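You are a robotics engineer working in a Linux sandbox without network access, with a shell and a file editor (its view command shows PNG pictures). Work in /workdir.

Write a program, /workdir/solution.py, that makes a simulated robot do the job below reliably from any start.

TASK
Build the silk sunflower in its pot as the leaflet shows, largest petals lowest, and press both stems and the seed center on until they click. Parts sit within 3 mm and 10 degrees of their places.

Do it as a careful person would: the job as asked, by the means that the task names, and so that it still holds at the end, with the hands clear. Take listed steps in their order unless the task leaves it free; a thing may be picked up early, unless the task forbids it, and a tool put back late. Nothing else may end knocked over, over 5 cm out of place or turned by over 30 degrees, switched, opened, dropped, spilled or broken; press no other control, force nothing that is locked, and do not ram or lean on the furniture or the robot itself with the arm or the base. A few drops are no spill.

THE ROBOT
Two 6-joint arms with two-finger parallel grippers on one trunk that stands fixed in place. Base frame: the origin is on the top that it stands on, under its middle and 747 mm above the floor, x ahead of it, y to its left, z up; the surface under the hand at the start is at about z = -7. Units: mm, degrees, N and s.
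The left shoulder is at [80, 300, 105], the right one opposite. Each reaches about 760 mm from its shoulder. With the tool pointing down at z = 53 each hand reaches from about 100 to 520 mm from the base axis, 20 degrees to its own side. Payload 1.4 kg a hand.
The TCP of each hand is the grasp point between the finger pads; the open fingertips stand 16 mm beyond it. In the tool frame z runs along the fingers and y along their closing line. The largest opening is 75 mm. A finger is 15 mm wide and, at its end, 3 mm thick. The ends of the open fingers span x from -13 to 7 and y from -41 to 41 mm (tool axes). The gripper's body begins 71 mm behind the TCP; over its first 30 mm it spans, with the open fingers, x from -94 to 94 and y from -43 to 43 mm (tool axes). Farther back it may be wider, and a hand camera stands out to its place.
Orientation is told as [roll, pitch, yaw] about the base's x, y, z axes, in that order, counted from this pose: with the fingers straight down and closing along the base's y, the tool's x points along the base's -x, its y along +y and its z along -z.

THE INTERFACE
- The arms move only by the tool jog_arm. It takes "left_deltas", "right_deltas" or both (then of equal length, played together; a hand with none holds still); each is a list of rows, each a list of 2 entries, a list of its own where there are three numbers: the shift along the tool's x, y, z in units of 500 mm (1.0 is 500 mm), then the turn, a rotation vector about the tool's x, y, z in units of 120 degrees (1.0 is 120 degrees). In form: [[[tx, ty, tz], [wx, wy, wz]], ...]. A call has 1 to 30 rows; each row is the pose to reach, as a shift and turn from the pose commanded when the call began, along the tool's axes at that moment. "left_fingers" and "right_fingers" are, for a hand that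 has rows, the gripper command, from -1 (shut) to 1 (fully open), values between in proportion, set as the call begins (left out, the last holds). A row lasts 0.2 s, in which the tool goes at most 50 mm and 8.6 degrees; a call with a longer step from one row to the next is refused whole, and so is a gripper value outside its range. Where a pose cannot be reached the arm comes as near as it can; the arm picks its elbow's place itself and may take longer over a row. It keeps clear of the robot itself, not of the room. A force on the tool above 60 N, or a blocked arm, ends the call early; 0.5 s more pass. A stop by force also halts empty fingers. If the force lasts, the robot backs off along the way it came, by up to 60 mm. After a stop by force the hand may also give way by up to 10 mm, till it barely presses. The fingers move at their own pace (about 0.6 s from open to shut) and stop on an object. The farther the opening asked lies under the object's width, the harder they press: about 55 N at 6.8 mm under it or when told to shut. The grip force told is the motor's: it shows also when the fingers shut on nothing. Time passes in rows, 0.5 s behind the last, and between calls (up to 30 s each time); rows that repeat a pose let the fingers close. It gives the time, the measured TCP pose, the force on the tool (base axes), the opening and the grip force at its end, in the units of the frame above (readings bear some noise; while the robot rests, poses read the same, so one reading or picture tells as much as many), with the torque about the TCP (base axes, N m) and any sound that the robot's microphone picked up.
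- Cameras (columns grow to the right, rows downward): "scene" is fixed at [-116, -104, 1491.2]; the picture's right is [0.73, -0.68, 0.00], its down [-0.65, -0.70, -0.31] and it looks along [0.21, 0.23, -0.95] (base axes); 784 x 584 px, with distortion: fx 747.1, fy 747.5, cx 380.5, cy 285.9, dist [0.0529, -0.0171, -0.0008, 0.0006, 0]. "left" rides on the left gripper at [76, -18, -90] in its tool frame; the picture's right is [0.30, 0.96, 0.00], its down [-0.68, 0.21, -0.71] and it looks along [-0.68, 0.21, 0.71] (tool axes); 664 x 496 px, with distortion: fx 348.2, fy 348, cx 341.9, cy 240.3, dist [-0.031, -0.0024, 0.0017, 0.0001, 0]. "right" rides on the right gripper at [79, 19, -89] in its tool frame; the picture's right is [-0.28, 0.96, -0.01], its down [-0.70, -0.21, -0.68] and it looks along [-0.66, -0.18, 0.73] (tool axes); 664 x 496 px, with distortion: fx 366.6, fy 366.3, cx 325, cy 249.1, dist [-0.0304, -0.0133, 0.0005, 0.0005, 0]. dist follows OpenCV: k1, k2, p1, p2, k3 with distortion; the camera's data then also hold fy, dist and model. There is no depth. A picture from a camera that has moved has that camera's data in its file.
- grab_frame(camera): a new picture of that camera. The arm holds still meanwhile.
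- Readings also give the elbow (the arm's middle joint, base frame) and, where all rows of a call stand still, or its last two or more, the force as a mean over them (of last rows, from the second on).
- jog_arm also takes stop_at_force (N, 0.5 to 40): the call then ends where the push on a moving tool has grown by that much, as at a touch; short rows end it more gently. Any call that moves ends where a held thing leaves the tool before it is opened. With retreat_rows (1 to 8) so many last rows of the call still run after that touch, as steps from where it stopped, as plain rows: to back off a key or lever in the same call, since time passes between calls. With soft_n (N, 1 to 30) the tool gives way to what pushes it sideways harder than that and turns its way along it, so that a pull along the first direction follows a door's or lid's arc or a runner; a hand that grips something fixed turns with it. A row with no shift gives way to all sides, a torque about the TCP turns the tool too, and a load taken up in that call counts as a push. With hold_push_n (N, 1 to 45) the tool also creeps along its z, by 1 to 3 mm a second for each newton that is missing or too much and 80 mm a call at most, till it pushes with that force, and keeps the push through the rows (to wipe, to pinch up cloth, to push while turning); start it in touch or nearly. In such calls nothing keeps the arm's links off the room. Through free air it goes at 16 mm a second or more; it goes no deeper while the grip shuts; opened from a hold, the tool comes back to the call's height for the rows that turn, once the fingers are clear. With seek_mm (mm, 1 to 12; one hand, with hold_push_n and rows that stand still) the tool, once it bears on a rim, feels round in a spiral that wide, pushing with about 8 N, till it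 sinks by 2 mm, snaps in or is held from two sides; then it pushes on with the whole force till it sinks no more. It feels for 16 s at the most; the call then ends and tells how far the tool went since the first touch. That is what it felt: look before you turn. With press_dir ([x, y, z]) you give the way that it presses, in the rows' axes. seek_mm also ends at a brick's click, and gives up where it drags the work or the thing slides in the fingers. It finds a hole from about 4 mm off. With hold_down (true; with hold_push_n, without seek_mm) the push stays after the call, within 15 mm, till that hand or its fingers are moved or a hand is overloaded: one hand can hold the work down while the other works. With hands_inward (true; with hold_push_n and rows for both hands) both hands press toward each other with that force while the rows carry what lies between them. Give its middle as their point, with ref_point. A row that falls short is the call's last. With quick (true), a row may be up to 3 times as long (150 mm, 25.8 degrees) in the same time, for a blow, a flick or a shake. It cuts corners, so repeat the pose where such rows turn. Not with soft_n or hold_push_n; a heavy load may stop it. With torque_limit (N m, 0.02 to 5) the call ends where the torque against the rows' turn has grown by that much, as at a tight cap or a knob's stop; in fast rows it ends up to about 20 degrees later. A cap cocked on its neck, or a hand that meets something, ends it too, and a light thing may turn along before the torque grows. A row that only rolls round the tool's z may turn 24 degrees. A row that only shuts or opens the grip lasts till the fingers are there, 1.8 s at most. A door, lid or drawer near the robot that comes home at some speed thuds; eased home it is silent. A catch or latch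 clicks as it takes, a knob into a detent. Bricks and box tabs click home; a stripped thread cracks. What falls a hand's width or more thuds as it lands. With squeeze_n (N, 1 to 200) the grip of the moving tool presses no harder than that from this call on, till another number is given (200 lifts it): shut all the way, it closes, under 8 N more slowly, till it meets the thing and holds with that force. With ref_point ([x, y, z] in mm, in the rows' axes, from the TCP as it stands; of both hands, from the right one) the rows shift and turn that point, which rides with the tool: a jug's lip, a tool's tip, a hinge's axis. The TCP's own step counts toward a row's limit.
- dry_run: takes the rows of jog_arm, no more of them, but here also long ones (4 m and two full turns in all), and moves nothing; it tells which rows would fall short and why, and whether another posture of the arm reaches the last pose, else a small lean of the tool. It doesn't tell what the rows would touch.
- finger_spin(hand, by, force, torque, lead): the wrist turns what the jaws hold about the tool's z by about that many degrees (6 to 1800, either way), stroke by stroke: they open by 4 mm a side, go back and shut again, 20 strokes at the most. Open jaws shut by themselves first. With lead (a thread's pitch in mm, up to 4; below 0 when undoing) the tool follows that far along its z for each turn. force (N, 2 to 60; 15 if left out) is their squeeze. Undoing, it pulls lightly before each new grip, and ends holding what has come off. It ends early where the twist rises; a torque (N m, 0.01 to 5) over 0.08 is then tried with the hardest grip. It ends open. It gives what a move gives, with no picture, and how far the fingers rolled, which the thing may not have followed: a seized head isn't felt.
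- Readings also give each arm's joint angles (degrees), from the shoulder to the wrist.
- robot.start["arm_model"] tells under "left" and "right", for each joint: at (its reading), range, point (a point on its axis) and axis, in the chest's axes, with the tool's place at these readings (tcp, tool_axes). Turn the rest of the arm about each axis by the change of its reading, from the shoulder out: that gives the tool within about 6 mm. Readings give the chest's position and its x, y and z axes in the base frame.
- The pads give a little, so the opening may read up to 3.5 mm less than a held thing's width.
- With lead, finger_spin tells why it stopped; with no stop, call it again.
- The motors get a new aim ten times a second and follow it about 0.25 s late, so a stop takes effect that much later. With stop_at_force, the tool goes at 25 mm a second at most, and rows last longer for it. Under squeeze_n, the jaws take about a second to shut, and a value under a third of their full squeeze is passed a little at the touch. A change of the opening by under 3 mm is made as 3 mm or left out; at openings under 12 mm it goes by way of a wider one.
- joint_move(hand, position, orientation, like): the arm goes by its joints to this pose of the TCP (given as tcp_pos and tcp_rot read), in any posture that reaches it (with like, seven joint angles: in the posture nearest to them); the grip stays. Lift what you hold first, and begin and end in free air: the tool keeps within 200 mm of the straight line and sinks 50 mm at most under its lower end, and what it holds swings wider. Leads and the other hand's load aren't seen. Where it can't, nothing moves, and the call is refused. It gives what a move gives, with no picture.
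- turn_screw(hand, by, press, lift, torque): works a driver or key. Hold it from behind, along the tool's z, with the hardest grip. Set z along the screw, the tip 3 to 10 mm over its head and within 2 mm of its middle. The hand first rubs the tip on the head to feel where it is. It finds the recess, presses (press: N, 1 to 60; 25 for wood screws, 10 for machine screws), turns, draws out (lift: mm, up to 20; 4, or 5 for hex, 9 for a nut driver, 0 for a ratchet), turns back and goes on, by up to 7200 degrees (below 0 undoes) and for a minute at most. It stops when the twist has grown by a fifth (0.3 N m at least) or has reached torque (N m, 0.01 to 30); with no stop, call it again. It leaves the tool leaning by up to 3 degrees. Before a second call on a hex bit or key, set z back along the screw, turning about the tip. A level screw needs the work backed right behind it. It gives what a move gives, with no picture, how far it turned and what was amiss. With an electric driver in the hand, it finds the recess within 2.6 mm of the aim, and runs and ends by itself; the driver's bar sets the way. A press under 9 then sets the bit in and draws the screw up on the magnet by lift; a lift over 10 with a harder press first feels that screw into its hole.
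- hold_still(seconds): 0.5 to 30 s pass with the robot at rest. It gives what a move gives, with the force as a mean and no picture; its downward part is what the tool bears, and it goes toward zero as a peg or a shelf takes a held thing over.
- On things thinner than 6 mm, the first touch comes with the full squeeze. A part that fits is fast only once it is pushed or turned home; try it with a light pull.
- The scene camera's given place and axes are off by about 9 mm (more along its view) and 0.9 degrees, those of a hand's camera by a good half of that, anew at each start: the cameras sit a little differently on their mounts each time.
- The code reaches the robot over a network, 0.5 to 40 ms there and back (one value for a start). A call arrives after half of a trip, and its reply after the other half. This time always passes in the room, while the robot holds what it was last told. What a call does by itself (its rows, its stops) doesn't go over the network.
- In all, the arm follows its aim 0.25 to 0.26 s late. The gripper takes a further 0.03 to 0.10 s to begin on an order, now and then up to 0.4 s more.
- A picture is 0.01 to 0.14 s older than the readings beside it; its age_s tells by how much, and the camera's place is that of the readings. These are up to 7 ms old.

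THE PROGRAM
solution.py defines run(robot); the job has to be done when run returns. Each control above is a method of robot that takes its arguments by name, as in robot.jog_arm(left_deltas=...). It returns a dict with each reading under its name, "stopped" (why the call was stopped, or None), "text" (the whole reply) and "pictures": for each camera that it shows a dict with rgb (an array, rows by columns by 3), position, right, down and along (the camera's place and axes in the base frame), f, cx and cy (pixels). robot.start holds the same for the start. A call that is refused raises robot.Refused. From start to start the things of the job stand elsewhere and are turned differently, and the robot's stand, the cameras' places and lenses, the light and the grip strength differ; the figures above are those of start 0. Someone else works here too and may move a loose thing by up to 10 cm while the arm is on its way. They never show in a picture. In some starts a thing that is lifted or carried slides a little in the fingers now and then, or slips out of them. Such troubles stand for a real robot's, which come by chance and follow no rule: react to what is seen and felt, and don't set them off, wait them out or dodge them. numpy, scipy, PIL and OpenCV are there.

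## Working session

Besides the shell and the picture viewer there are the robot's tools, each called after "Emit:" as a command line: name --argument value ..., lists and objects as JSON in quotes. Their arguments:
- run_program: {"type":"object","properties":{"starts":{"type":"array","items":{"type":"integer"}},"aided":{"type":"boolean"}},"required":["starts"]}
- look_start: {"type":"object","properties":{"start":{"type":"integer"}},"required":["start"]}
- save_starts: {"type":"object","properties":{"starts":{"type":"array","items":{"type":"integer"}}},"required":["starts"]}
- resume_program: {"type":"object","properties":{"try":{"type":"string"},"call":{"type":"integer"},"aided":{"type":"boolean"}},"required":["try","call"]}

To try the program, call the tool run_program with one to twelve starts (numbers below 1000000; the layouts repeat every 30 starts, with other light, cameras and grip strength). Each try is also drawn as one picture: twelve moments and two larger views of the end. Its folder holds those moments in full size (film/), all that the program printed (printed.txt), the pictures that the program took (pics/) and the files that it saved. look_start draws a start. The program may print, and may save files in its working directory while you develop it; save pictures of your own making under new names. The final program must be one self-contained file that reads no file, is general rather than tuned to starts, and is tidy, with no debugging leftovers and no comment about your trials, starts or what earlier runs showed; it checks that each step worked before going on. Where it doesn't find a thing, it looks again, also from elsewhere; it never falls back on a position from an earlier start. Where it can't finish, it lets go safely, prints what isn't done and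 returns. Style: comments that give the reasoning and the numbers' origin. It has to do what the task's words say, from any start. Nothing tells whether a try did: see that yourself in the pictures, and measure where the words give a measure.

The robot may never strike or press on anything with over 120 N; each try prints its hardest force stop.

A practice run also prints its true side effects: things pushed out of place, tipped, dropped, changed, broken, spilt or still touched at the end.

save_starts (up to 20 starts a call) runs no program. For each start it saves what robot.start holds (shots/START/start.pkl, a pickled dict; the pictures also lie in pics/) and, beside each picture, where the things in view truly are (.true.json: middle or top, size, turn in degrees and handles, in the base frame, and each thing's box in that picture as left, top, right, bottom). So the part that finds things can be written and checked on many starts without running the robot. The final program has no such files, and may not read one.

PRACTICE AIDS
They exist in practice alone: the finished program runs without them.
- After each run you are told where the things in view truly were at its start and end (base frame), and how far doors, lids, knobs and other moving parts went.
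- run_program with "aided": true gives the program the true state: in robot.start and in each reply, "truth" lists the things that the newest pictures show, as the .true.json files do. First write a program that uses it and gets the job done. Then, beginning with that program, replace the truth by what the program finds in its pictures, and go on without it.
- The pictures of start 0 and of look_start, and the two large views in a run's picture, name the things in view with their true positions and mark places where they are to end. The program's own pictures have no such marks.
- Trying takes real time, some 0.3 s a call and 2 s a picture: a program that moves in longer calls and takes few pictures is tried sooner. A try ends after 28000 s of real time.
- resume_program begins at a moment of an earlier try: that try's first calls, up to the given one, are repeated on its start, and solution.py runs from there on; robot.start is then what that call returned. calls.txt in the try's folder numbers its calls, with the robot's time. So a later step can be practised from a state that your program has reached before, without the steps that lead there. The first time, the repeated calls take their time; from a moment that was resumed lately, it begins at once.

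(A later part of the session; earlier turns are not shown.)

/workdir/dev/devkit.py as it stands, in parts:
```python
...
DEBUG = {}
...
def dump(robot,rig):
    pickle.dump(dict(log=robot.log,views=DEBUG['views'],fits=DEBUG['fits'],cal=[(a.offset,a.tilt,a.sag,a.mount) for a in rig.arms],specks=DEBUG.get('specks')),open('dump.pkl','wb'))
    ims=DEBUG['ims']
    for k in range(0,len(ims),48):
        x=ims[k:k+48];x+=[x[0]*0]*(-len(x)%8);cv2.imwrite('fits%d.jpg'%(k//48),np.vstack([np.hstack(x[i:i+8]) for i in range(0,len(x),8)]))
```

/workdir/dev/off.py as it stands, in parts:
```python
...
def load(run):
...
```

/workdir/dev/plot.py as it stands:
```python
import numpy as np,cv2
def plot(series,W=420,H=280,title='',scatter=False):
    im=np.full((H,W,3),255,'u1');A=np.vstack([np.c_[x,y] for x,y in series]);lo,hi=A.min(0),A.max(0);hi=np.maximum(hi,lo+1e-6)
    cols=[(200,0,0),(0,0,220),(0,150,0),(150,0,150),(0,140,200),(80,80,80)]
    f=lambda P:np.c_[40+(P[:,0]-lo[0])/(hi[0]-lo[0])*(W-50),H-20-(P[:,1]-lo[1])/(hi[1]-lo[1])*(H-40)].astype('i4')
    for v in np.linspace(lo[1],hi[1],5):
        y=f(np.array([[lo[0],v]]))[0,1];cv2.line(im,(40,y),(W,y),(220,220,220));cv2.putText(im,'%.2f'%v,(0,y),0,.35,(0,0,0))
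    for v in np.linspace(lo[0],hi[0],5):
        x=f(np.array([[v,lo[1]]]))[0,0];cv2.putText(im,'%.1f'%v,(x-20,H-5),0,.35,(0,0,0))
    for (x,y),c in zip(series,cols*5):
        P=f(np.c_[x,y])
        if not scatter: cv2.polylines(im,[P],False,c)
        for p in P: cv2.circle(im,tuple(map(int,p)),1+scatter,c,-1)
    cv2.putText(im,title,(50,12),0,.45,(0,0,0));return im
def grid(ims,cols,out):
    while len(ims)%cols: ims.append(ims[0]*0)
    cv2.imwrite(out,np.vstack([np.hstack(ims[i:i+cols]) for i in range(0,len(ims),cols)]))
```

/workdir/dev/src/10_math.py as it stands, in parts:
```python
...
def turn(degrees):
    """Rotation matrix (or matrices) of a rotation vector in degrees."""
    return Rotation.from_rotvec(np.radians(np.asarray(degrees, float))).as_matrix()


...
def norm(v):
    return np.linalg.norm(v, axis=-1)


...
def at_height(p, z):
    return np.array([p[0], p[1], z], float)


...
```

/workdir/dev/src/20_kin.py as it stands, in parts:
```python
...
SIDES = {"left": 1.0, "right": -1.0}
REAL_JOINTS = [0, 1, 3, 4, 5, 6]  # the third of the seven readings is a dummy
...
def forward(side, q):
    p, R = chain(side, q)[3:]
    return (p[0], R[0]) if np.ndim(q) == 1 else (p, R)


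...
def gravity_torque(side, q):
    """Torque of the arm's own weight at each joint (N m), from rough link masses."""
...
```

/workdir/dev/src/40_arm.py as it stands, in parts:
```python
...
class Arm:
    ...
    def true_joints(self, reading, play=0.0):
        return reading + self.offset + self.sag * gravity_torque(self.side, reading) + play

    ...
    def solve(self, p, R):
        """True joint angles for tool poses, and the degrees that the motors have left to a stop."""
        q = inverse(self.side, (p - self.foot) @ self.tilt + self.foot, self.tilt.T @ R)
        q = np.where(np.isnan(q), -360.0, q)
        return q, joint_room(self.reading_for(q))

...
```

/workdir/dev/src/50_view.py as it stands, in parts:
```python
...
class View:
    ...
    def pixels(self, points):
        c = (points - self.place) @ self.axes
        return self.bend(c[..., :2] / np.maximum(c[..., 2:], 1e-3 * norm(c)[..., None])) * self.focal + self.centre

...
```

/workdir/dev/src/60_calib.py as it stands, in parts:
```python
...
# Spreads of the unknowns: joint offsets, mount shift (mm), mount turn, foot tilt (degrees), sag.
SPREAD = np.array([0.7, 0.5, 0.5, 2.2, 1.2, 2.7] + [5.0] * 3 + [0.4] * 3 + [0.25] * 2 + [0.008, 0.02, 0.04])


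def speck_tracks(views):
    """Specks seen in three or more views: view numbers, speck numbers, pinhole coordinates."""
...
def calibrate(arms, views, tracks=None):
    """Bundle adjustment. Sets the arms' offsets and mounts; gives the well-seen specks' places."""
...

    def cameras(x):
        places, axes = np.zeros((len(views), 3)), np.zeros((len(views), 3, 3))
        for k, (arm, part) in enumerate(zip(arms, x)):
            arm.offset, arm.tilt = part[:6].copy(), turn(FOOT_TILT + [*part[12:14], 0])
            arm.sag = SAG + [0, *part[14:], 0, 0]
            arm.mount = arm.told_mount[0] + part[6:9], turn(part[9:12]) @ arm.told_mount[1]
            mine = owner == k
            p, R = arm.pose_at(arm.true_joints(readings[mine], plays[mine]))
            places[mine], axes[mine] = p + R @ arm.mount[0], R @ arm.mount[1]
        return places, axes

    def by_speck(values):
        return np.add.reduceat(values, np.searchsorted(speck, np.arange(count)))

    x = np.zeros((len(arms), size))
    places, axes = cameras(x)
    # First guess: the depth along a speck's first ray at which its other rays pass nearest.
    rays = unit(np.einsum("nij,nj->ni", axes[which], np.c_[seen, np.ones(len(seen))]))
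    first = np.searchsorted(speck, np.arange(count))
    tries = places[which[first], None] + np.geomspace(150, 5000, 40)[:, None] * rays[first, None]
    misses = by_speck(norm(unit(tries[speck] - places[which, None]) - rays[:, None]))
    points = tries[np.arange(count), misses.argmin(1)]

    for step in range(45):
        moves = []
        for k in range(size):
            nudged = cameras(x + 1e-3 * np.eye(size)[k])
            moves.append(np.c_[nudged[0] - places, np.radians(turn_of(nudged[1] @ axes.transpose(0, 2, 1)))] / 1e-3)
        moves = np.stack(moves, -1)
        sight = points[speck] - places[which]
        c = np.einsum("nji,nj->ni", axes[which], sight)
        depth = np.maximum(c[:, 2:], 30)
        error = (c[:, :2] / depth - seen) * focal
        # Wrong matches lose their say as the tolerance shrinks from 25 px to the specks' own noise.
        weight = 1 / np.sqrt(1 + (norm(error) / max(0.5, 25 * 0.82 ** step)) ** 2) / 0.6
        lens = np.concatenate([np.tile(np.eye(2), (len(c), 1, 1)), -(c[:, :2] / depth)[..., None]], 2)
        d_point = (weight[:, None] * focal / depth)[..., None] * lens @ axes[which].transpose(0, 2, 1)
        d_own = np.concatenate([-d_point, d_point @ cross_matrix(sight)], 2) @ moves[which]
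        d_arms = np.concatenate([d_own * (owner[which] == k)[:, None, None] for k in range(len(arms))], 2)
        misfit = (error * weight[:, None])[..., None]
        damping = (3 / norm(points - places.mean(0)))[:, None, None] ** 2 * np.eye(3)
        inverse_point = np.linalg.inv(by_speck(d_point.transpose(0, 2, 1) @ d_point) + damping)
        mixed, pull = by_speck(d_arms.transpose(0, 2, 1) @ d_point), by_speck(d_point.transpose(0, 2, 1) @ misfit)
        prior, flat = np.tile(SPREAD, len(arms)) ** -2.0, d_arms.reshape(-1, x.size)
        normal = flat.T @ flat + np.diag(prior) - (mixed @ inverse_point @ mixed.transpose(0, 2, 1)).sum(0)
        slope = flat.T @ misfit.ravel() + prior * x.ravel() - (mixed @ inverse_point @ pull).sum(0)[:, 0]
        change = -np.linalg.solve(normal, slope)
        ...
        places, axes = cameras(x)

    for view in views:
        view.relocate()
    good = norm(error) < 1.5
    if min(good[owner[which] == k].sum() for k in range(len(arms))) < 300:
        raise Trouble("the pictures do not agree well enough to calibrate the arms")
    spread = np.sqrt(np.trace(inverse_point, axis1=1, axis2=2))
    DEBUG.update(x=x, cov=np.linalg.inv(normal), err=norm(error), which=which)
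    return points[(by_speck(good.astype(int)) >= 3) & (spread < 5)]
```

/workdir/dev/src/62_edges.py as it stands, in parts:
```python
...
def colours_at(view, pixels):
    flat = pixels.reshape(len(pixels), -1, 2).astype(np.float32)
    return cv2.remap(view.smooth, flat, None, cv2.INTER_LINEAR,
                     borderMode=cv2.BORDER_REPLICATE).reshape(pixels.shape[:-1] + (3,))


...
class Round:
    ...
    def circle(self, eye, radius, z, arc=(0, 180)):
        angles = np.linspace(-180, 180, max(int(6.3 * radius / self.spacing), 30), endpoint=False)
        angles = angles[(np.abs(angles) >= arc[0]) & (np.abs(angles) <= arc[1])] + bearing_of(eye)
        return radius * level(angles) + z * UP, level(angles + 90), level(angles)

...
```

View /workdir/viz/a.jpg

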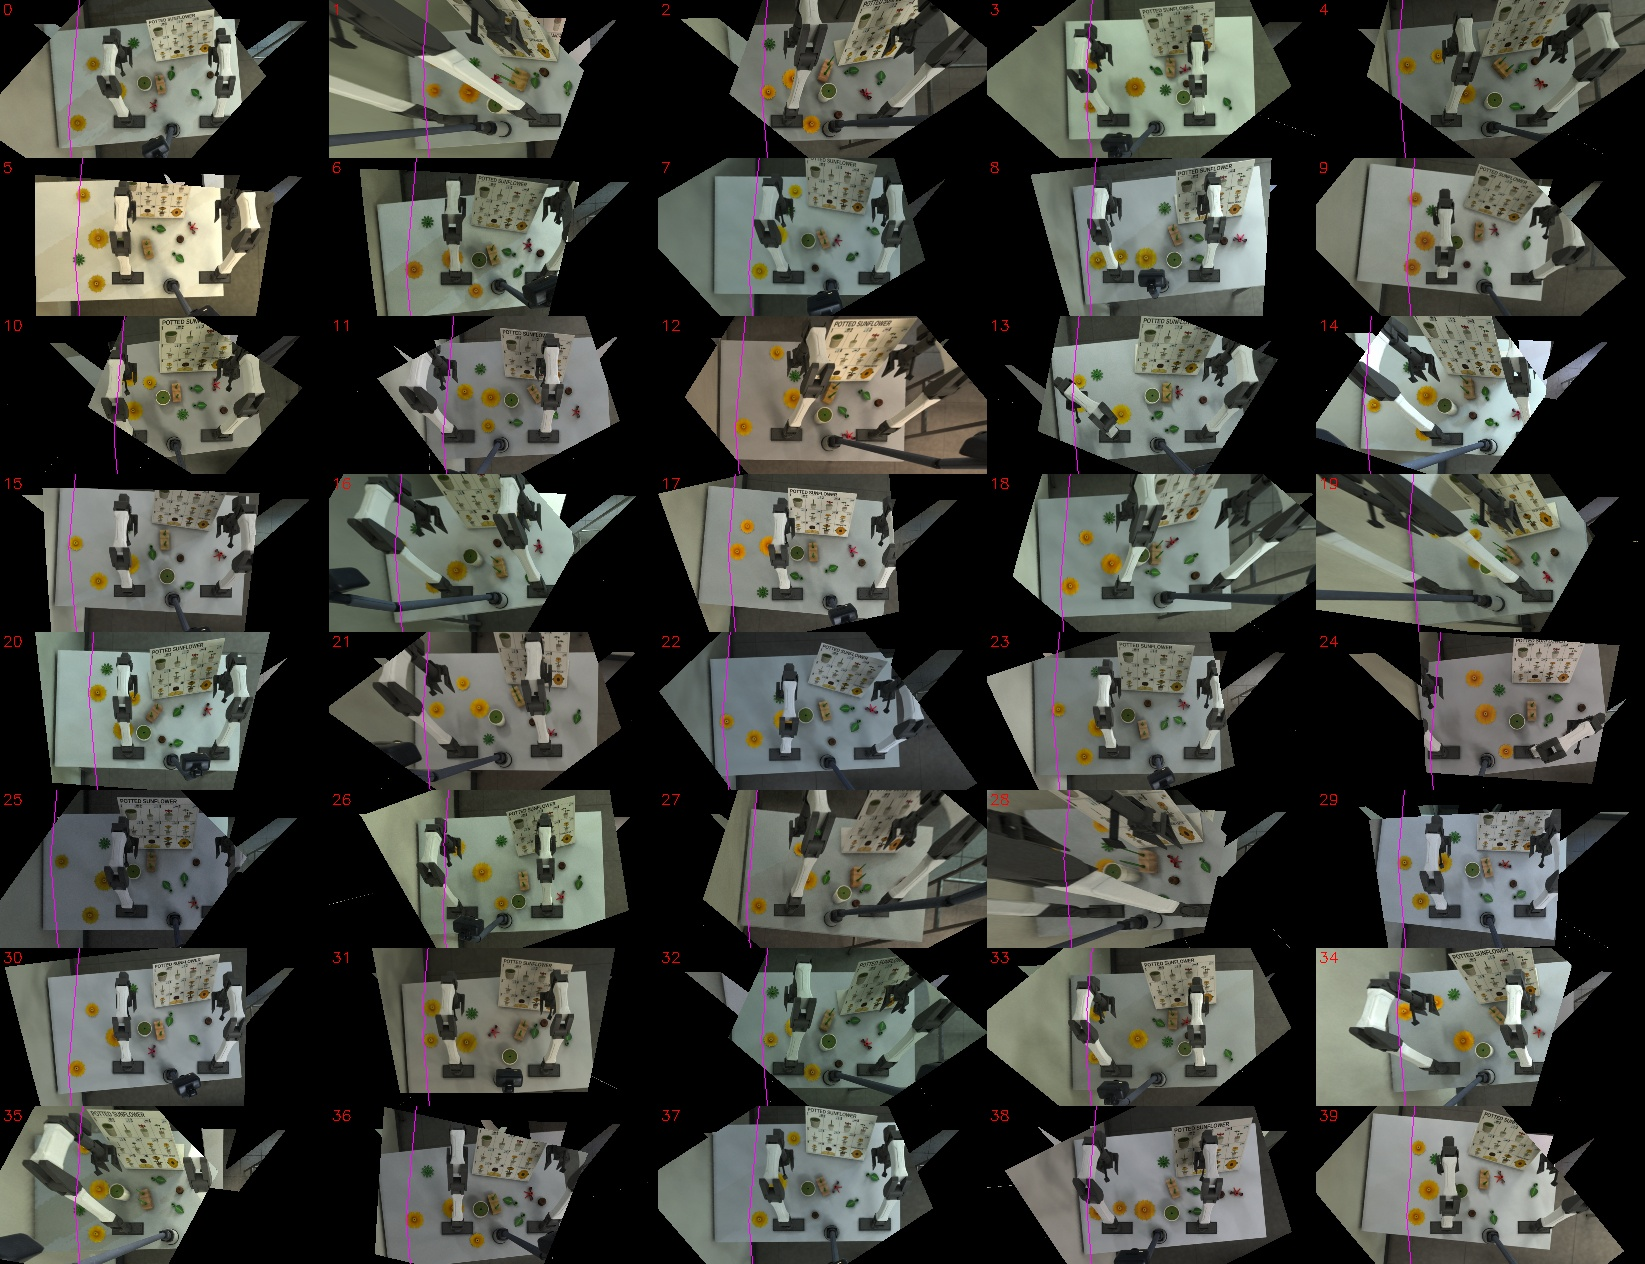

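```bash
cd /workdir; cat > dev/t.py <<'E'
exec(open('/workdir/dev/off.py').read())
ims=[]
for run in sorted(glob.glob('runs/019_*')):
    if run.endswith('24'): continue
    d=pickle.load(open(run+'/dump.pkl','rb'));P=d['specks'];T=d['log'][0][2]['truth'];t=[t for t in T if t['name']=='leaflet'][0];R=turn([0,0,t['yaw']]);c=np.array(t['centre']);s=np.array(t['size'])
    L=(P-at_height(c,t['foot_top_z'][0]))@R;m=(np.abs(L[:,0])<260)&(np.abs(L[:,1])<130)&(L[:,2]>10)&(L[:,2]<330);M=L[m]
    k=np.polyfit(M[:,2],M[:,1],1);r=M[:,1]-np.polyval(k,M[:,2]);M=M[np.abs(r)<10]
    near=(np.abs(P[:,0]-550)<220)&(np.abs(P[:,1]+150)<600)&(P[:,2]>25)&(P[:,2]<300)
    print(run[-7:],s,len(P),near.sum(),len(M),'slope',np.degrees(np.arctan(k[0])).round(1),k[1].round(),'x',np.percentile(M[:,0],[0,2,98,100]).round(),'z',np.percentile(M[:,2],[0,2,98,100]).round())
E
python dev/t.py
```

```text
start19 [422. 193. 266.] 704 554 618 slope 29.8 -101.0 x [-210. -203.  153.  185.] z [ 10.  16. 258. 263.]
_start2 [389. 178. 246.] 909 760 869 slope 30.3 -104.0 x [-195. -186.  160.  172.] z [ 10.  16. 241. 245.]
start26 [409. 187. 258.] 684 572 620 slope 29.6 -102.0 x [-194. -182.  169.  195.] z [ 11.  16. 256. 260.]
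start28 [424. 194. 268.] 1033 911 825 slope 30.7 -120.0 x [-182. -130.  200.  231.] z [ 10.  16. 260. 265.]
_start3 [429. 197. 271.] 876 747 554 slope 28.7 -82.0 x [-243. -209.  109.  150.] z [ 12.  16. 265. 269.]
_start6 [400. 183. 252.] 1045 954 1024 slope 30.1 -104.0 x [-187. -184.  179.  196.] z [ 11.  19. 247. 254.]
_start8 [447. 205. 282.] 664 603 624 slope 30.2 -105.0 x [-218. -210.  175.  204.] z [ 12.  21. 273. 282.]
```

```bash
cd /workdir; cat > dev/t.py <<'E'
exec(open('/workdir/dev/off.py').read())
for run in sorted(glob.glob('runs/019_*'))+['runs/018_start1','runs/018_start7','runs/018_start16']:
    if run.endswith('24'): continue
    rig,V,d=load(run);H=[v for v in V if v.arm][:32]
    if not os.path.exists(run+'/tr.pkl'): pickle.dump(speck_tracks(H),open(run+'/tr.pkl','wb'))
    tr=pickle.load(open(run+'/tr.pkl','rb'));calibrate(rig.arms,H,tr);w,s,_=tr;e=DEBUG['err']
    L=np.bincount(s,w<16);Rr=np.bincount(s,w>=16);both=(L>0)&(Rr>0)
    print(run[-7:],len(L),'both',both.sum(),'err',np.median(e).round(2),np.median(e[both[s]]).round(2))
    print(DEBUG['x'].round(2));print('  n',np.bincount(w,minlength=32));print('  e',np.array([np.median(e[w==k]) if (w==k).any() else 0 for k in range(32)]).round(1))
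E
python dev/t.py
```

```text
start19 1372 both 678 err 0.42 0.45
[[ -0.93   0.19   1.05   1.58  -0.24   1.66 -10.41   0.48   6.01   0.28   0.12  -0.03  -0.26   0.09   0.    -0.05   0.09]
 [  1.15   0.15  -0.13  -0.24   1.02  -0.44  -1.42  -0.56  -0.21  -0.22  -0.03  -0.     0.03  -0.09   0.01   0.07  -0.11]]
  n [209 323 306 157 271 254 459 293 154 328 319 383 145 377 319 160 133 119 234 273 116 155 314 157 227 209 176 141 256 153 212 112]
  e [0.4 0.4 0.4 0.3 1.  0.3 0.3 0.3 0.4 0.2 0.3 0.3 0.4 0.4 0.3 1.6 0.9 0.6 0.4 1.8 0.4 0.3 0.3 0.3 0.6 0.5 0.3 0.5 1.  0.5 0.6 0.4]
_start2 1490 both 940 err 0.45 0.48
[[ 0.09  0.44  0.58  1.33  0.04 -2.42 -0.49  1.04 -8.27 -0.07  0.06  0.04 -0.16 -0.16  0.01 -0.1  -0.03]
 [-1.07  0.11 -0.57  2.22 -2.53  4.08 -8.27  8.68  5.49 -0.38  0.27 -0.05 -0.32  0.16  0.05  0.09 -0.2 ]]
  n [119 229 215 315  54 240 256 291 293 179 249 330 178 211 146 179 347 273 312 239 394 406 292 347 387 240 392 213 390 211 393 238]
  e [0.3 1.1 0.5 0.3 0.4 0.5 0.3 0.4 0.3 0.3 0.5 0.4 0.3 0.4 0.6 0.4 0.3 0.2 0.2 0.7 0.3 0.5 0.3 0.6 0.3 1.  0.5 4.  0.4 0.9 1.8 0.3]
start26 1289 both 837 err 0.37 0.39
[[ 1.34 -0.12  0.59 -2.72  0.19 -1.42 -0.14 -1.05 -0.93 -0.87 -0.23  0.05 -0.27 -0.09  0.01 -0.04 -0.02]
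 [-0.99 -0.13 -0.21  0.36  0.39 -0.21  5.06  3.39  3.65  0.86 -0.19 -0.05 -0.34  0.09  0.01  0.01 -0.03]]
  n [155 225 239 342 116 293 256 311 298 175 301 342 210 251 157 233 170 120 246 150 189 194 126 252 149 263 209 131 232 298 236 128]
  e [0.3 0.3 0.5 0.3 0.4 0.3 0.2 0.3 0.5 0.4 0.4 0.6 0.4 0.5 0.3 2.3 1.2 0.3 0.2 0.4 0.4 0.3 0.3 1.4 0.3 0.3 0.4 0.3 0.3 0.2 0.3 0.4]
start28 1433 both 926 err 0.5 0.53
[[ 2.76  0.21  1.4  -3.86 -1.07  0.85  0.82 -0.97  3.98 -0.2  -0.54 -0.01 -0.63 -0.02  0.   -0.1   0.09]
 [-3.07  0.22  1.05  4.35  0.92 -0.7  -2.93  1.13  2.18 -0.1   0.36 -0.04 -0.62  0.03  0.01 -0.03  0.01]]
  n [149 211 170 300 272 194 321 286 233 300 282 311 238 127 181 190 296 328 416 354 314 290 116 385 331 366 342 207 371 281 265 363]
  e [0.3 0.6 0.3 0.4 0.6 1.5 0.6 0.4 0.4 0.4 0.3 0.3 0.4 0.5 1.8 3.1 0.6 0.3 0.3 0.4 0.6 0.7 0.7 0.4 0.3 0.8 1.  0.7 0.5 0.5 0.6 0.5]
_start3 1506 both 956 err 0.53 0.55
[[-4.1  -0.36  1.87  2.36 -1.6  -1.07 -4.27  3.22 -0.2   0.15 -0.19 -0.01  0.16  0.16  0.02 -0.09  0.05]
 [ 3.39 -0.17  0.83 -6.19 -0.14 -0.83 -2.43 -2.36  4.91 -0.83  0.55  0.01 -0.29 -0.16  0.03 -0.08 -0.17]]
  n [240 310 164 325 331 415 391 148 343 346 363  88 322 401 291 253 305 274 303 220 323 252 327 290 177 262 257 206 211 331 294 280]
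  e [1.  0.7 0.9 0.6 0.5 0.5 0.3 0.3 0.3 0.2 0.5 0.3 0.4 0.3 2.9 2.6 1.1 0.3 0.3 2.3 2.1 2.  0.3 0.8 1.1 0.5 0.3 0.3 0.5 0.5 0.3 0.3]
_start6 1490 both 965 err 0.42 0.43
[[ 0.51  0.3  -0.32  1.74  0.59 -0.55  4.88  1.27 -3.66 -0.23 -0.25 -0.01  0.08  0.23 -0.01  0.02 -0.02]
 [-0.21  0.66  0.82  1.24 -0.7  -2.41  0.33 -0.55  0.14 -0.55  0.9  -0.04  0.29 -0.23 -0.01 -0.07 -0.01]]
  n [280 318 325 393 336 361 363 298 415 348 414 248 376 439 454 391  59 110 182 189 227 210 291 265 274 327 216 343 283 140 284 209]
  e [0.3 0.7 0.3 0.3 0.4 2.  1.4 1.9 0.3 0.3 0.4 0.4 0.5 0.4 0.3 0.5 0.3 1.4 0.5 0.4 0.4 0.4 0.5 0.4 0.2 0.3 0.3 0.4 0.6 0.3 0.3 0.4]
_start8 1359 both 714 err 0.41 0.42
[[ 1.19  0.94 -0.51 -0.97  3.17 -0.49 -0.38 -2.63  9.36  0.26 -0.07  0.05 -0.59  0.23 -0.01  0.02  0.01]
 [ 0.15  0.71 -0.15 -0.44  1.36  2.8   1.78  5.35  2.93  0.04  0.5  -0.01 -0.26 -0.23 -0.01  0.   -0.04]]
  n [185 338 176 206 249 291 209 386 404 204 347 322  80 206 220 179 212 260 248  89 107 193 261 268  59  54 361 198 187 266 188 242]
  e [0.3 0.5 0.3 0.9 0.3 0.9 0.5 0.4 0.4 0.3 0.3 0.4 0.4 0.3 0.3 2.9 0.2 0.5 0.6 0.4 0.6 0.3 0.4 0.4 1.3 0.7 0.3 0.4 0.9 0.4 0.2 0.4]
_start1 1597 both 658 err 0.36 0.37
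[[ 0.44 -0.16 -0.07  2.49  1.59 -0.97  2.03  0.35  2.63  0.47  0.2   0.01  0.41  0.5  -0.   -0.01 -0.02]
 [-0.01  0.69  0.92  0.97 -0.35  1.83  1.73  2.24  5.   -0.02 -0.13  0.01  0.12 -0.5  -0.01 -0.04  0.02]]
  n [145 210  62 134 169 170 289 225 247 136 152 132 199 232 280 161 383 398 297 530 141 474 458 515 407 320 460 494 511 452 539 513]
  e [0.4 0.3 0.6 0.3 0.3 0.7 0.5 0.3 0.3 0.4 0.4 0.4 0.3 0.3 0.4 0.3 0.2 0.2 0.3 0.4 0.4 0.5 0.3 0.2 0.4 0.6 0.2 0.3 0.5 0.4 0.6 0.3]
_start7 1361 both 869 err 0.41 0.42
[[ 1.47  0.04  0.09  2.78  1.27  3.21 -5.74  3.41  3.76 -0.19  0.28 -0.11 -0.11  0.29  0.   -0.05  0.07]
 [-1.    0.37  0.77  3.89 -0.56 -3.32 -1.52  2.59 -6.99  0.23 -0.04 -0.11 -0.24 -0.29 -0.01 -0.06  0.07]]
  n [268 278  74 180 213 264 421 263 371 193 221 284 287 318 415 178 150 323 238 353 176 254 256 306 345 186 324 344 304 341 332 225]
  e [0.3 0.3 0.3 0.3 1.4 0.6 0.4 0.3 0.3 0.3 0.4 1.  0.9 0.4 0.3 0.3 0.4 0.3 0.3 0.3 0.4 0.6 0.3 0.3 0.3 0.4 0.5 0.6 0.4 0.5 0.6 0.3]
start16 1510 both 707 err 0.34 0.36
[[ 1.05  0.7   0.15 -2.71 -2.12 -3.93  1.16  0.92 -3.97 -0.35 -0.14  0.07 -0.33  0.08 -0.01  0.02 -0.05]
 [-0.42  0.43  0.05  1.48  3.68  0.24  8.29  0.53 -8.98 -0.3  -0.55  0.01 -0.18 -0.09 -0.01  0.02  0.06]]
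  n [373 456 212 324 376 463 458 295 472 266 356 246 485 418 537 298 141 185 173 245 144 210 221 231 263 129 213 246 195 262 283 191]
  e [0.4 0.3 0.3 0.3 1.9 0.3 0.3 0.7 0.4 0.3 0.3 0.4 0.4 0.3 0.2 0.3 0.4 0.3 0.3 0.3 0.5 0.4 0.2 0.2 0.3 0.4 0.3 0.3 0.3 0.5 0.7 0.3]
```

```bash
cd /workdir; python - <<'E'
f='dev/src/60_calib.py';s=open(f).read()
s=s.replace('''+ [0.008, 0.02, 0.04])
''','''+ [0.008, 0.02, 0.04])
WOBBLE = 0.04  # degrees that a joint is off in one picture alone; now and then it is far more
''')
s=s.replace("arm.true_joints(readings[mine], plays[mine]))","arm.true_joints(readings[mine], plays[mine] + wobble[mine]))")
s=s.replace("    x = np.zeros((len(arms), size))\n","    x, wobble = np.zeros((len(arms), size)), np.zeros((len(views), 6))\n")
a=s.index("        d_arms = np.concatenate([d_own");b=s.index("        places, axes = cameras(x)\n\n    for view")
s=s[:a]+'''        d_arms = np.zeros((len(c), 2, x.size + wobble.size))
        np.put_along_axis(d_arms, columns[:, None], np.concatenate([d_own, d_own[..., :6]], 2), 2)
        misfit = (error * weight[:, None])[..., None]
        damping = (3 / norm(points - places.mean(0)))[:, None, None] ** 2 * np.eye(3)
        inverse_point = np.linalg.inv(by_speck(d_point.transpose(0, 2, 1) @ d_point) + damping)
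        mixed, pull = by_speck(d_point.transpose(0, 2, 1) @ d_arms), by_speck(d_point.transpose(0, 2, 1) @ misfit)
        # The specks' places are eliminated first (Schur complement), which leaves a small system.
        prior = np.r_[np.tile(SPREAD, len(arms)) ** -2.0, 1 / (WOBBLE ** 2 + wobble.ravel() ** 2 / 4)]
        flat, shared = d_arms.reshape(-1, len(prior)), (inverse_point @ mixed).reshape(-1, len(prior))
        normal = flat.T @ flat + np.diag(prior) - shared.T @ mixed.reshape(shared.shape)
        slope = flat.T @ misfit.ravel() + prior * np.r_[x.ravel(), wobble.ravel()] - shared.T @ pull.ravel()
        change = -np.linalg.solve(normal, slope)
        points -= (inverse_point @ (pull + mixed @ change[:, None]))[..., 0]
        x += change[:x.size].reshape(x.shape)
        wobble += change[x.size:].reshape(wobble.shape)
'''+s[b:]
s=s.replace('''
    def cameras(x):''','''    columns = np.c_[size * owner[which, None] + np.arange(size), size * len(arms) + 6 * which[:, None] + np.arange(6)]

    def cameras(x):''').replace("which=which)","which=which, wobble=wobble)").replace("range(45)","range(32)")
open(f,'w').write(s)
E
cat > dev/t.py <<'E'
exec(open('/workdir/dev/off.py').read())
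D=[]
for run in sorted(glob.glob('runs/019_*'))+['runs/018_start1','runs/018_start7','runs/018_start16']:
    if run.endswith('24'): continue
    rig,V,d=load(run);H=[v for v in V if v.arm][:32];t=time.time()
    tr=pickle.load(open(run+'/tr.pkl','rb'));calibrate(rig.arms,H,tr);w,s,_=tr;e=DEBUG['err'];W=DEBUG['wobble']
    print(run[-7:],'err',np.median(e).round(2),round(time.time()-t),DEBUG['x'][:,[0,12,13,14,15,16]].ravel())
    for v,w in zip(H,W):
        D.append((run,v.arm.side,v.reading,gravity_torque(v.arm.side,v.reading),v.play,w))
        if np.abs(w).max()>.3: print('   ',v.index,v.reading.round(),'g',gravity_torque(v.arm.side,v.reading)[1:5].round(1),'w',w.round(2))
pickle.dump(D,open('viz/D.pkl','wb'))
E
python dev/t.py
```

```text
start19 err 0.24 2 [-0.93 -0.11  0.13  0.    0.   -0.01  1.26  0.21 -0.13  0.01  0.01 -0.02]
    22 [ 12. -43. 104.  74.  81. -36.] g [-1.   4.6  1.1  0.1] w [ 0.   -0.45 -0.01  0.    0.01 -0.01]
    31 [ 56. -37.  89.  80.  99.  43.] g [-0.7  4.1  1.2 -0. ] w [-0.02 -0.35 -0.02 -0.03 -0.    0.17]
_start2 err 0.24 3 [ 0.07 -0.08 -0.14 -0.01 -0.01 -0.01 -0.96 -0.06  0.14  0.    0.01 -0.02]
    29 [ 55. -37.  89.  79. 100.  44.] g [-0.7  4.1  1.2 -0.1] w [ 0.   -0.42 -0.04 -0.01 -0.01  0.03]
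start26 err 0.23 2 [ 1.28  0.08 -0.11  0.01  0.   -0.02 -0.86 -0.    0.11  0.   -0.    0.  ]
    17 [ 83. -39.  95.  76.  87.  39.] g [-0.7  4.4  1.2  0. ] w [-0.57 -0.01 -0.05 -0.08 -0.68  0.  ]
    26 [ 56. -38.  91.  79.  99.  43.] g [-0.8  4.2  1.2 -0. ] w [-0.03 -0.58 -0.    0.    0.01  0.04]
start28 err 0.23 3 [ 2.82 -0.4  -0.1   0.   -0.   -0.03 -2.68 -0.17  0.1   0.    0.   -0.01]
    7 [ 45. -41. 106.  66.  64.  14.] g [-0.4  4.8  1.2  0.2] w [-0.02  0.   -0.17 -0.05 -0.    0.38]
    16 [ 78. -49. 124.  70. 102.  45.] g [-1.   5.   0.9 -0.1] w [ 0.04 -0.38 -0.01 -0.01 -0.13 -0.01]
    17 [ 89. -49. 120.  72. 109.   3.] g [-1.2  4.9  1.  -0.2] w [ 0.06 -0.46 -0.02 -0.12 -0.39 -0.12]
    33 [ 70. -46. 118.  70. 106.  -3.] g [-0.8  5.   1.  -0.1] w [ 0.03 -0.68 -0.    0.44 -0.32  0.  ]
_start3 err 0.26 2 [-3.75  0.14  0.17  0.   -0.   -0.01  3.54  0.01 -0.17  0.01 -0.   -0.02]
    16 [ 77. -49. 124.  70. 102.  44.] g [-1.   5.   0.9 -0.1] w [ 0.03 -0.69 -0.03 -0.03 -0.34 -0.01]
    17 [ 89. -50. 120.  72. 109.   3.] g [-1.3  4.9  1.  -0.2] w [ 0.02 -0.78 -0.   -0.01 -0.35  0.01]
    22 [ 25. -39. 116.  70.  60.  -9.] g [-0.1  5.   0.8  0.3] w [-0.   -0.03 -0.74 -0.   -0.48  0.67]
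    23 [ 45. -47. 116.  73. 118.   2.] g [-1.1  4.8  0.9 -0.2] w [-1.08  2.29  0.01 -2.45 -0.37  0.01]
    24 [ 60. -44. 119.  67. 104.  67.] g [-0.5  5.1  1.  -0.1] w [-5.14  0.57 -0.   -1.67 -4.19 -3.25]
_start6 err 0.25 2 [ 0.41  0.03  0.23  0.   -0.   -0.   -0.21  0.12 -0.23  0.    0.    0.  ]
    9 [ 83. -39.  95.  76.  88.  39.] g [-0.7  4.4  1.2  0. ] w [ 0.01 -0.57 -0.   -0.01 -0.01 -0.01]
_start8 err 0.23 2 [ 1.06 -0.29  0.09  0.01  0.   -0.01  0.4  -0.15 -0.09  0.   -0.    0.01]
    17 [ 78. -49. 125.  70. 103.  45.] g [-1.   5.   0.9 -0.1] w [ 0.04 -0.63 -0.01 -0.02 -0.01 -0.03]
    31 [ 85. -45. 124.  76. 114.  69.] g [-0.7  4.9  0.7 -0.2] w [ 0.03 -0.05  0.02 -0.32 -0.08  0.01]
_start1 err 0.2 3 [ 0.54  0.3   0.45 -0.   -0.01 -0.01  0.05  0.08 -0.45 -0.    0.   -0.02]
_start7 err 0.22 3 [ 1.51 -0.14  0.21 -0.   -0.01 -0.   -0.99 -0.22 -0.21 -0.   -0.   -0.01]
start16 err 0.23 3 [ 1.08 -0.33  0.04 -0.   -0.   -0.03 -0.32 -0.23 -0.04 -0.    0.    0.03]
```

```bash
cd /workdir; cat > dev/t.py <<'E'
exec(open('/workdir/dev/off.py').read())
ims=[]
for run in ['runs/019_start3','runs/019_start28','runs/019_start6']:
    rig,V,d=load(run);H=[v for v in V if v.arm][:32];st=d['log'][0][2]
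    m=st['arm_model'];print([str(m[s])[:170] for s in SIDES],st['chest position'],st['chest axes'])
    tr=pickle.load(open(run+'/tr.pkl','rb'));calibrate(rig.arms,H,tr);print(np.sqrt(np.diag(DEBUG['cov']))[:17],DEBUG['x'])
    for a in rig.arms: print(a.told_mount[0],forward(a.side,np.array(st[a.name+'_joint angles'])[REAL_JOINTS])[0],st[a.name+'_tcp_pos'])
    v=V[1];X,Y=np.meshgrid(np.arange(700,-100,-2.),np.arange(600,-600,-2.),indexing='ij');P=np.stack([X,Y,0*X-5],-1)
    im=np.ascontiguousarray(colours_at(v,v.pixels(P))[...,::-1]).astype('u1')
    for t in st['truth']: c=t['centre'];cv2.circle(im,(int((600-c[1])/2),int((700-c[0])/2)),3,(255,0,255),-1)
    for y in (300,-300): cv2.rectangle(im,((600-y-100)//2,(700-96)//2),((600-y+100)//2,(700-24)//2),(255,0,255))
    ims.append(im)
cv2.imwrite('viz/a.jpg',np.hstack(ims))
E
python dev/t.py
```

```text
["{'at': [0.53, 25.07, 0.0, 76.95, 78.19, 89.32, 0.66], 'range': [[-148.0, 173.0], [-88.0, 118.0], [0.0, 0.0], [2.0, 175.0], [-88.0, 88.0], [2.0, 178.0], [-118.0, 118.0]], ", "{'at': [0.44, 26.54, 0.0, 71.71, 83.39, 89.39, 0.63], 'range': [[-148.0, 173.0], [-88.0, 118.0], [0.0, 0.0], [2.0, 175.0], [-88.0, 88.0], [2.0, 178.0], [-118.0, 118.0]], "] [-0.1, -0.0, 105.0] [[1.0, 0.0, 0.0], [0.0, 1.0, 0.0], [0.0, 0.0, 1.0]]
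[0.06 0.05 0.17 0.11 0.04 0.39 0.21 0.8  0.33 0.03 0.03 0.39 0.07 0.17 0.01 0.02 0.04] [[-3.75 -0.17  0.42  3.31 -1.58 -1.1  -4.91  3.21 -0.53  0.02 -0.21 -0.01  0.14  0.17  0.   -0.   -0.01]
 [ 3.54 -0.03 -0.2  -5.56 -0.03 -0.58 -1.51 -1.67  3.81 -0.7   0.54  0.01  0.01 -0.17  0.01 -0.   -0.02]]
[ 76.41 -14.73 -91.9 ] [398.83 294.47 111.33] [399.2, 294.4, 111.8]
[ 85.34  18.24 -94.26] [ 398.14 -295.44  126.74] [398.1, -295.1, 126.3]
["{'at': [0.53, 24.92, 0.0, 77.74, 79.15, 89.34, 0.6], 'range': [[-148.0, 173.0], [-88.0, 118.0], [0.0, 0.0], [2.0, 175.0], [-88.0, 88.0], [2.0, 178.0], [-118.0, 118.0]], '", "{'at': [0.52, 25.09, 0.0, 73.85, 81.15, 89.48, 0.74], 'range': [[-148.0, 173.0], [-88.0, 118.0], [0.0, 0.0], [2.0, 175.0], [-88.0, 88.0], [2.0, 178.0], [-118.0, 118.0]], "] [0.1, 0.1, 104.8] [[1.0, 0.0, 0.0], [0.0, 1.0, 0.0], [0.0, 0.0, 1.0]]
[0.05 0.05 0.16 0.1  0.03 0.39 0.24 0.83 0.3  0.03 0.03 0.39 0.07 0.17 0.01 0.02 0.04] [[ 2.82  0.28  0.26 -3.24 -1.    0.97 -0.21 -1.28  1.9  -0.31 -0.45 -0.   -0.4  -0.1   0.   -0.   -0.03]
 [-2.68  0.27  0.43  4.77  1.   -0.7  -2.69  0.25  2.25 -0.09  0.28 -0.02 -0.17  0.1   0.    0.   -0.01]]
[ 75.57 -18.12 -91.66] [392.2  294.61 110.7 ] [391.9, 294.6, 110.4]
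[ 76.54  16.31 -91.81] [ 399.29 -295.05  125.15] [398.8, -294.6, 125.1]
["{'at': [0.5, 25.02, 0.0, 76.14, 79.09, 89.47, 0.6], 'range': [[-148.0, 173.0], [-88.0, 118.0], [0.0, 0.0], [2.0, 175.0], [-88.0, 88.0], [2.0, 178.0], [-118.0, 118.0]], 'p", "{'at': [0.48, 25.99, 0.0, 73.85, 81.39, 89.26, 0.69], 'range': [[-148.0, 173.0], [-88.0, 118.0], [0.0, 0.0], [2.0, 175.0], [-88.0, 88.0], [2.0, 178.0], [-118.0, 118.0]], "] [-0.2, -0.1, 105.0] [[1.0, 0.0, 0.0], [0.0, 1.0, 0.0], [0.0, 0.0, 1.0]]
[0.05 0.04 0.14 0.08 0.03 0.39 0.18 0.91 0.21 0.02 0.02 0.39 0.06 0.17 0.   0.02 0.03] [[ 0.41  0.08  0.18  1.48  0.55 -0.52  5.06  1.15 -4.39 -0.23 -0.31 -0.01  0.03  0.23  0.   -0.   -0.  ]
 [-0.21  0.67  0.3   1.33 -0.74 -2.44  0.41 -0.29  0.06 -0.55  0.87 -0.05  0.12 -0.23  0.    0.    0.  ]]
[ 84.68 -13.51 -93.87] [398.67 295.13 115.84] [398.5, 294.9, 115.6]
[ 79.54  13.26 -92.27] [ 398.31 -294.48  120.4 ] [398.2, -294.4, 120.4]
```

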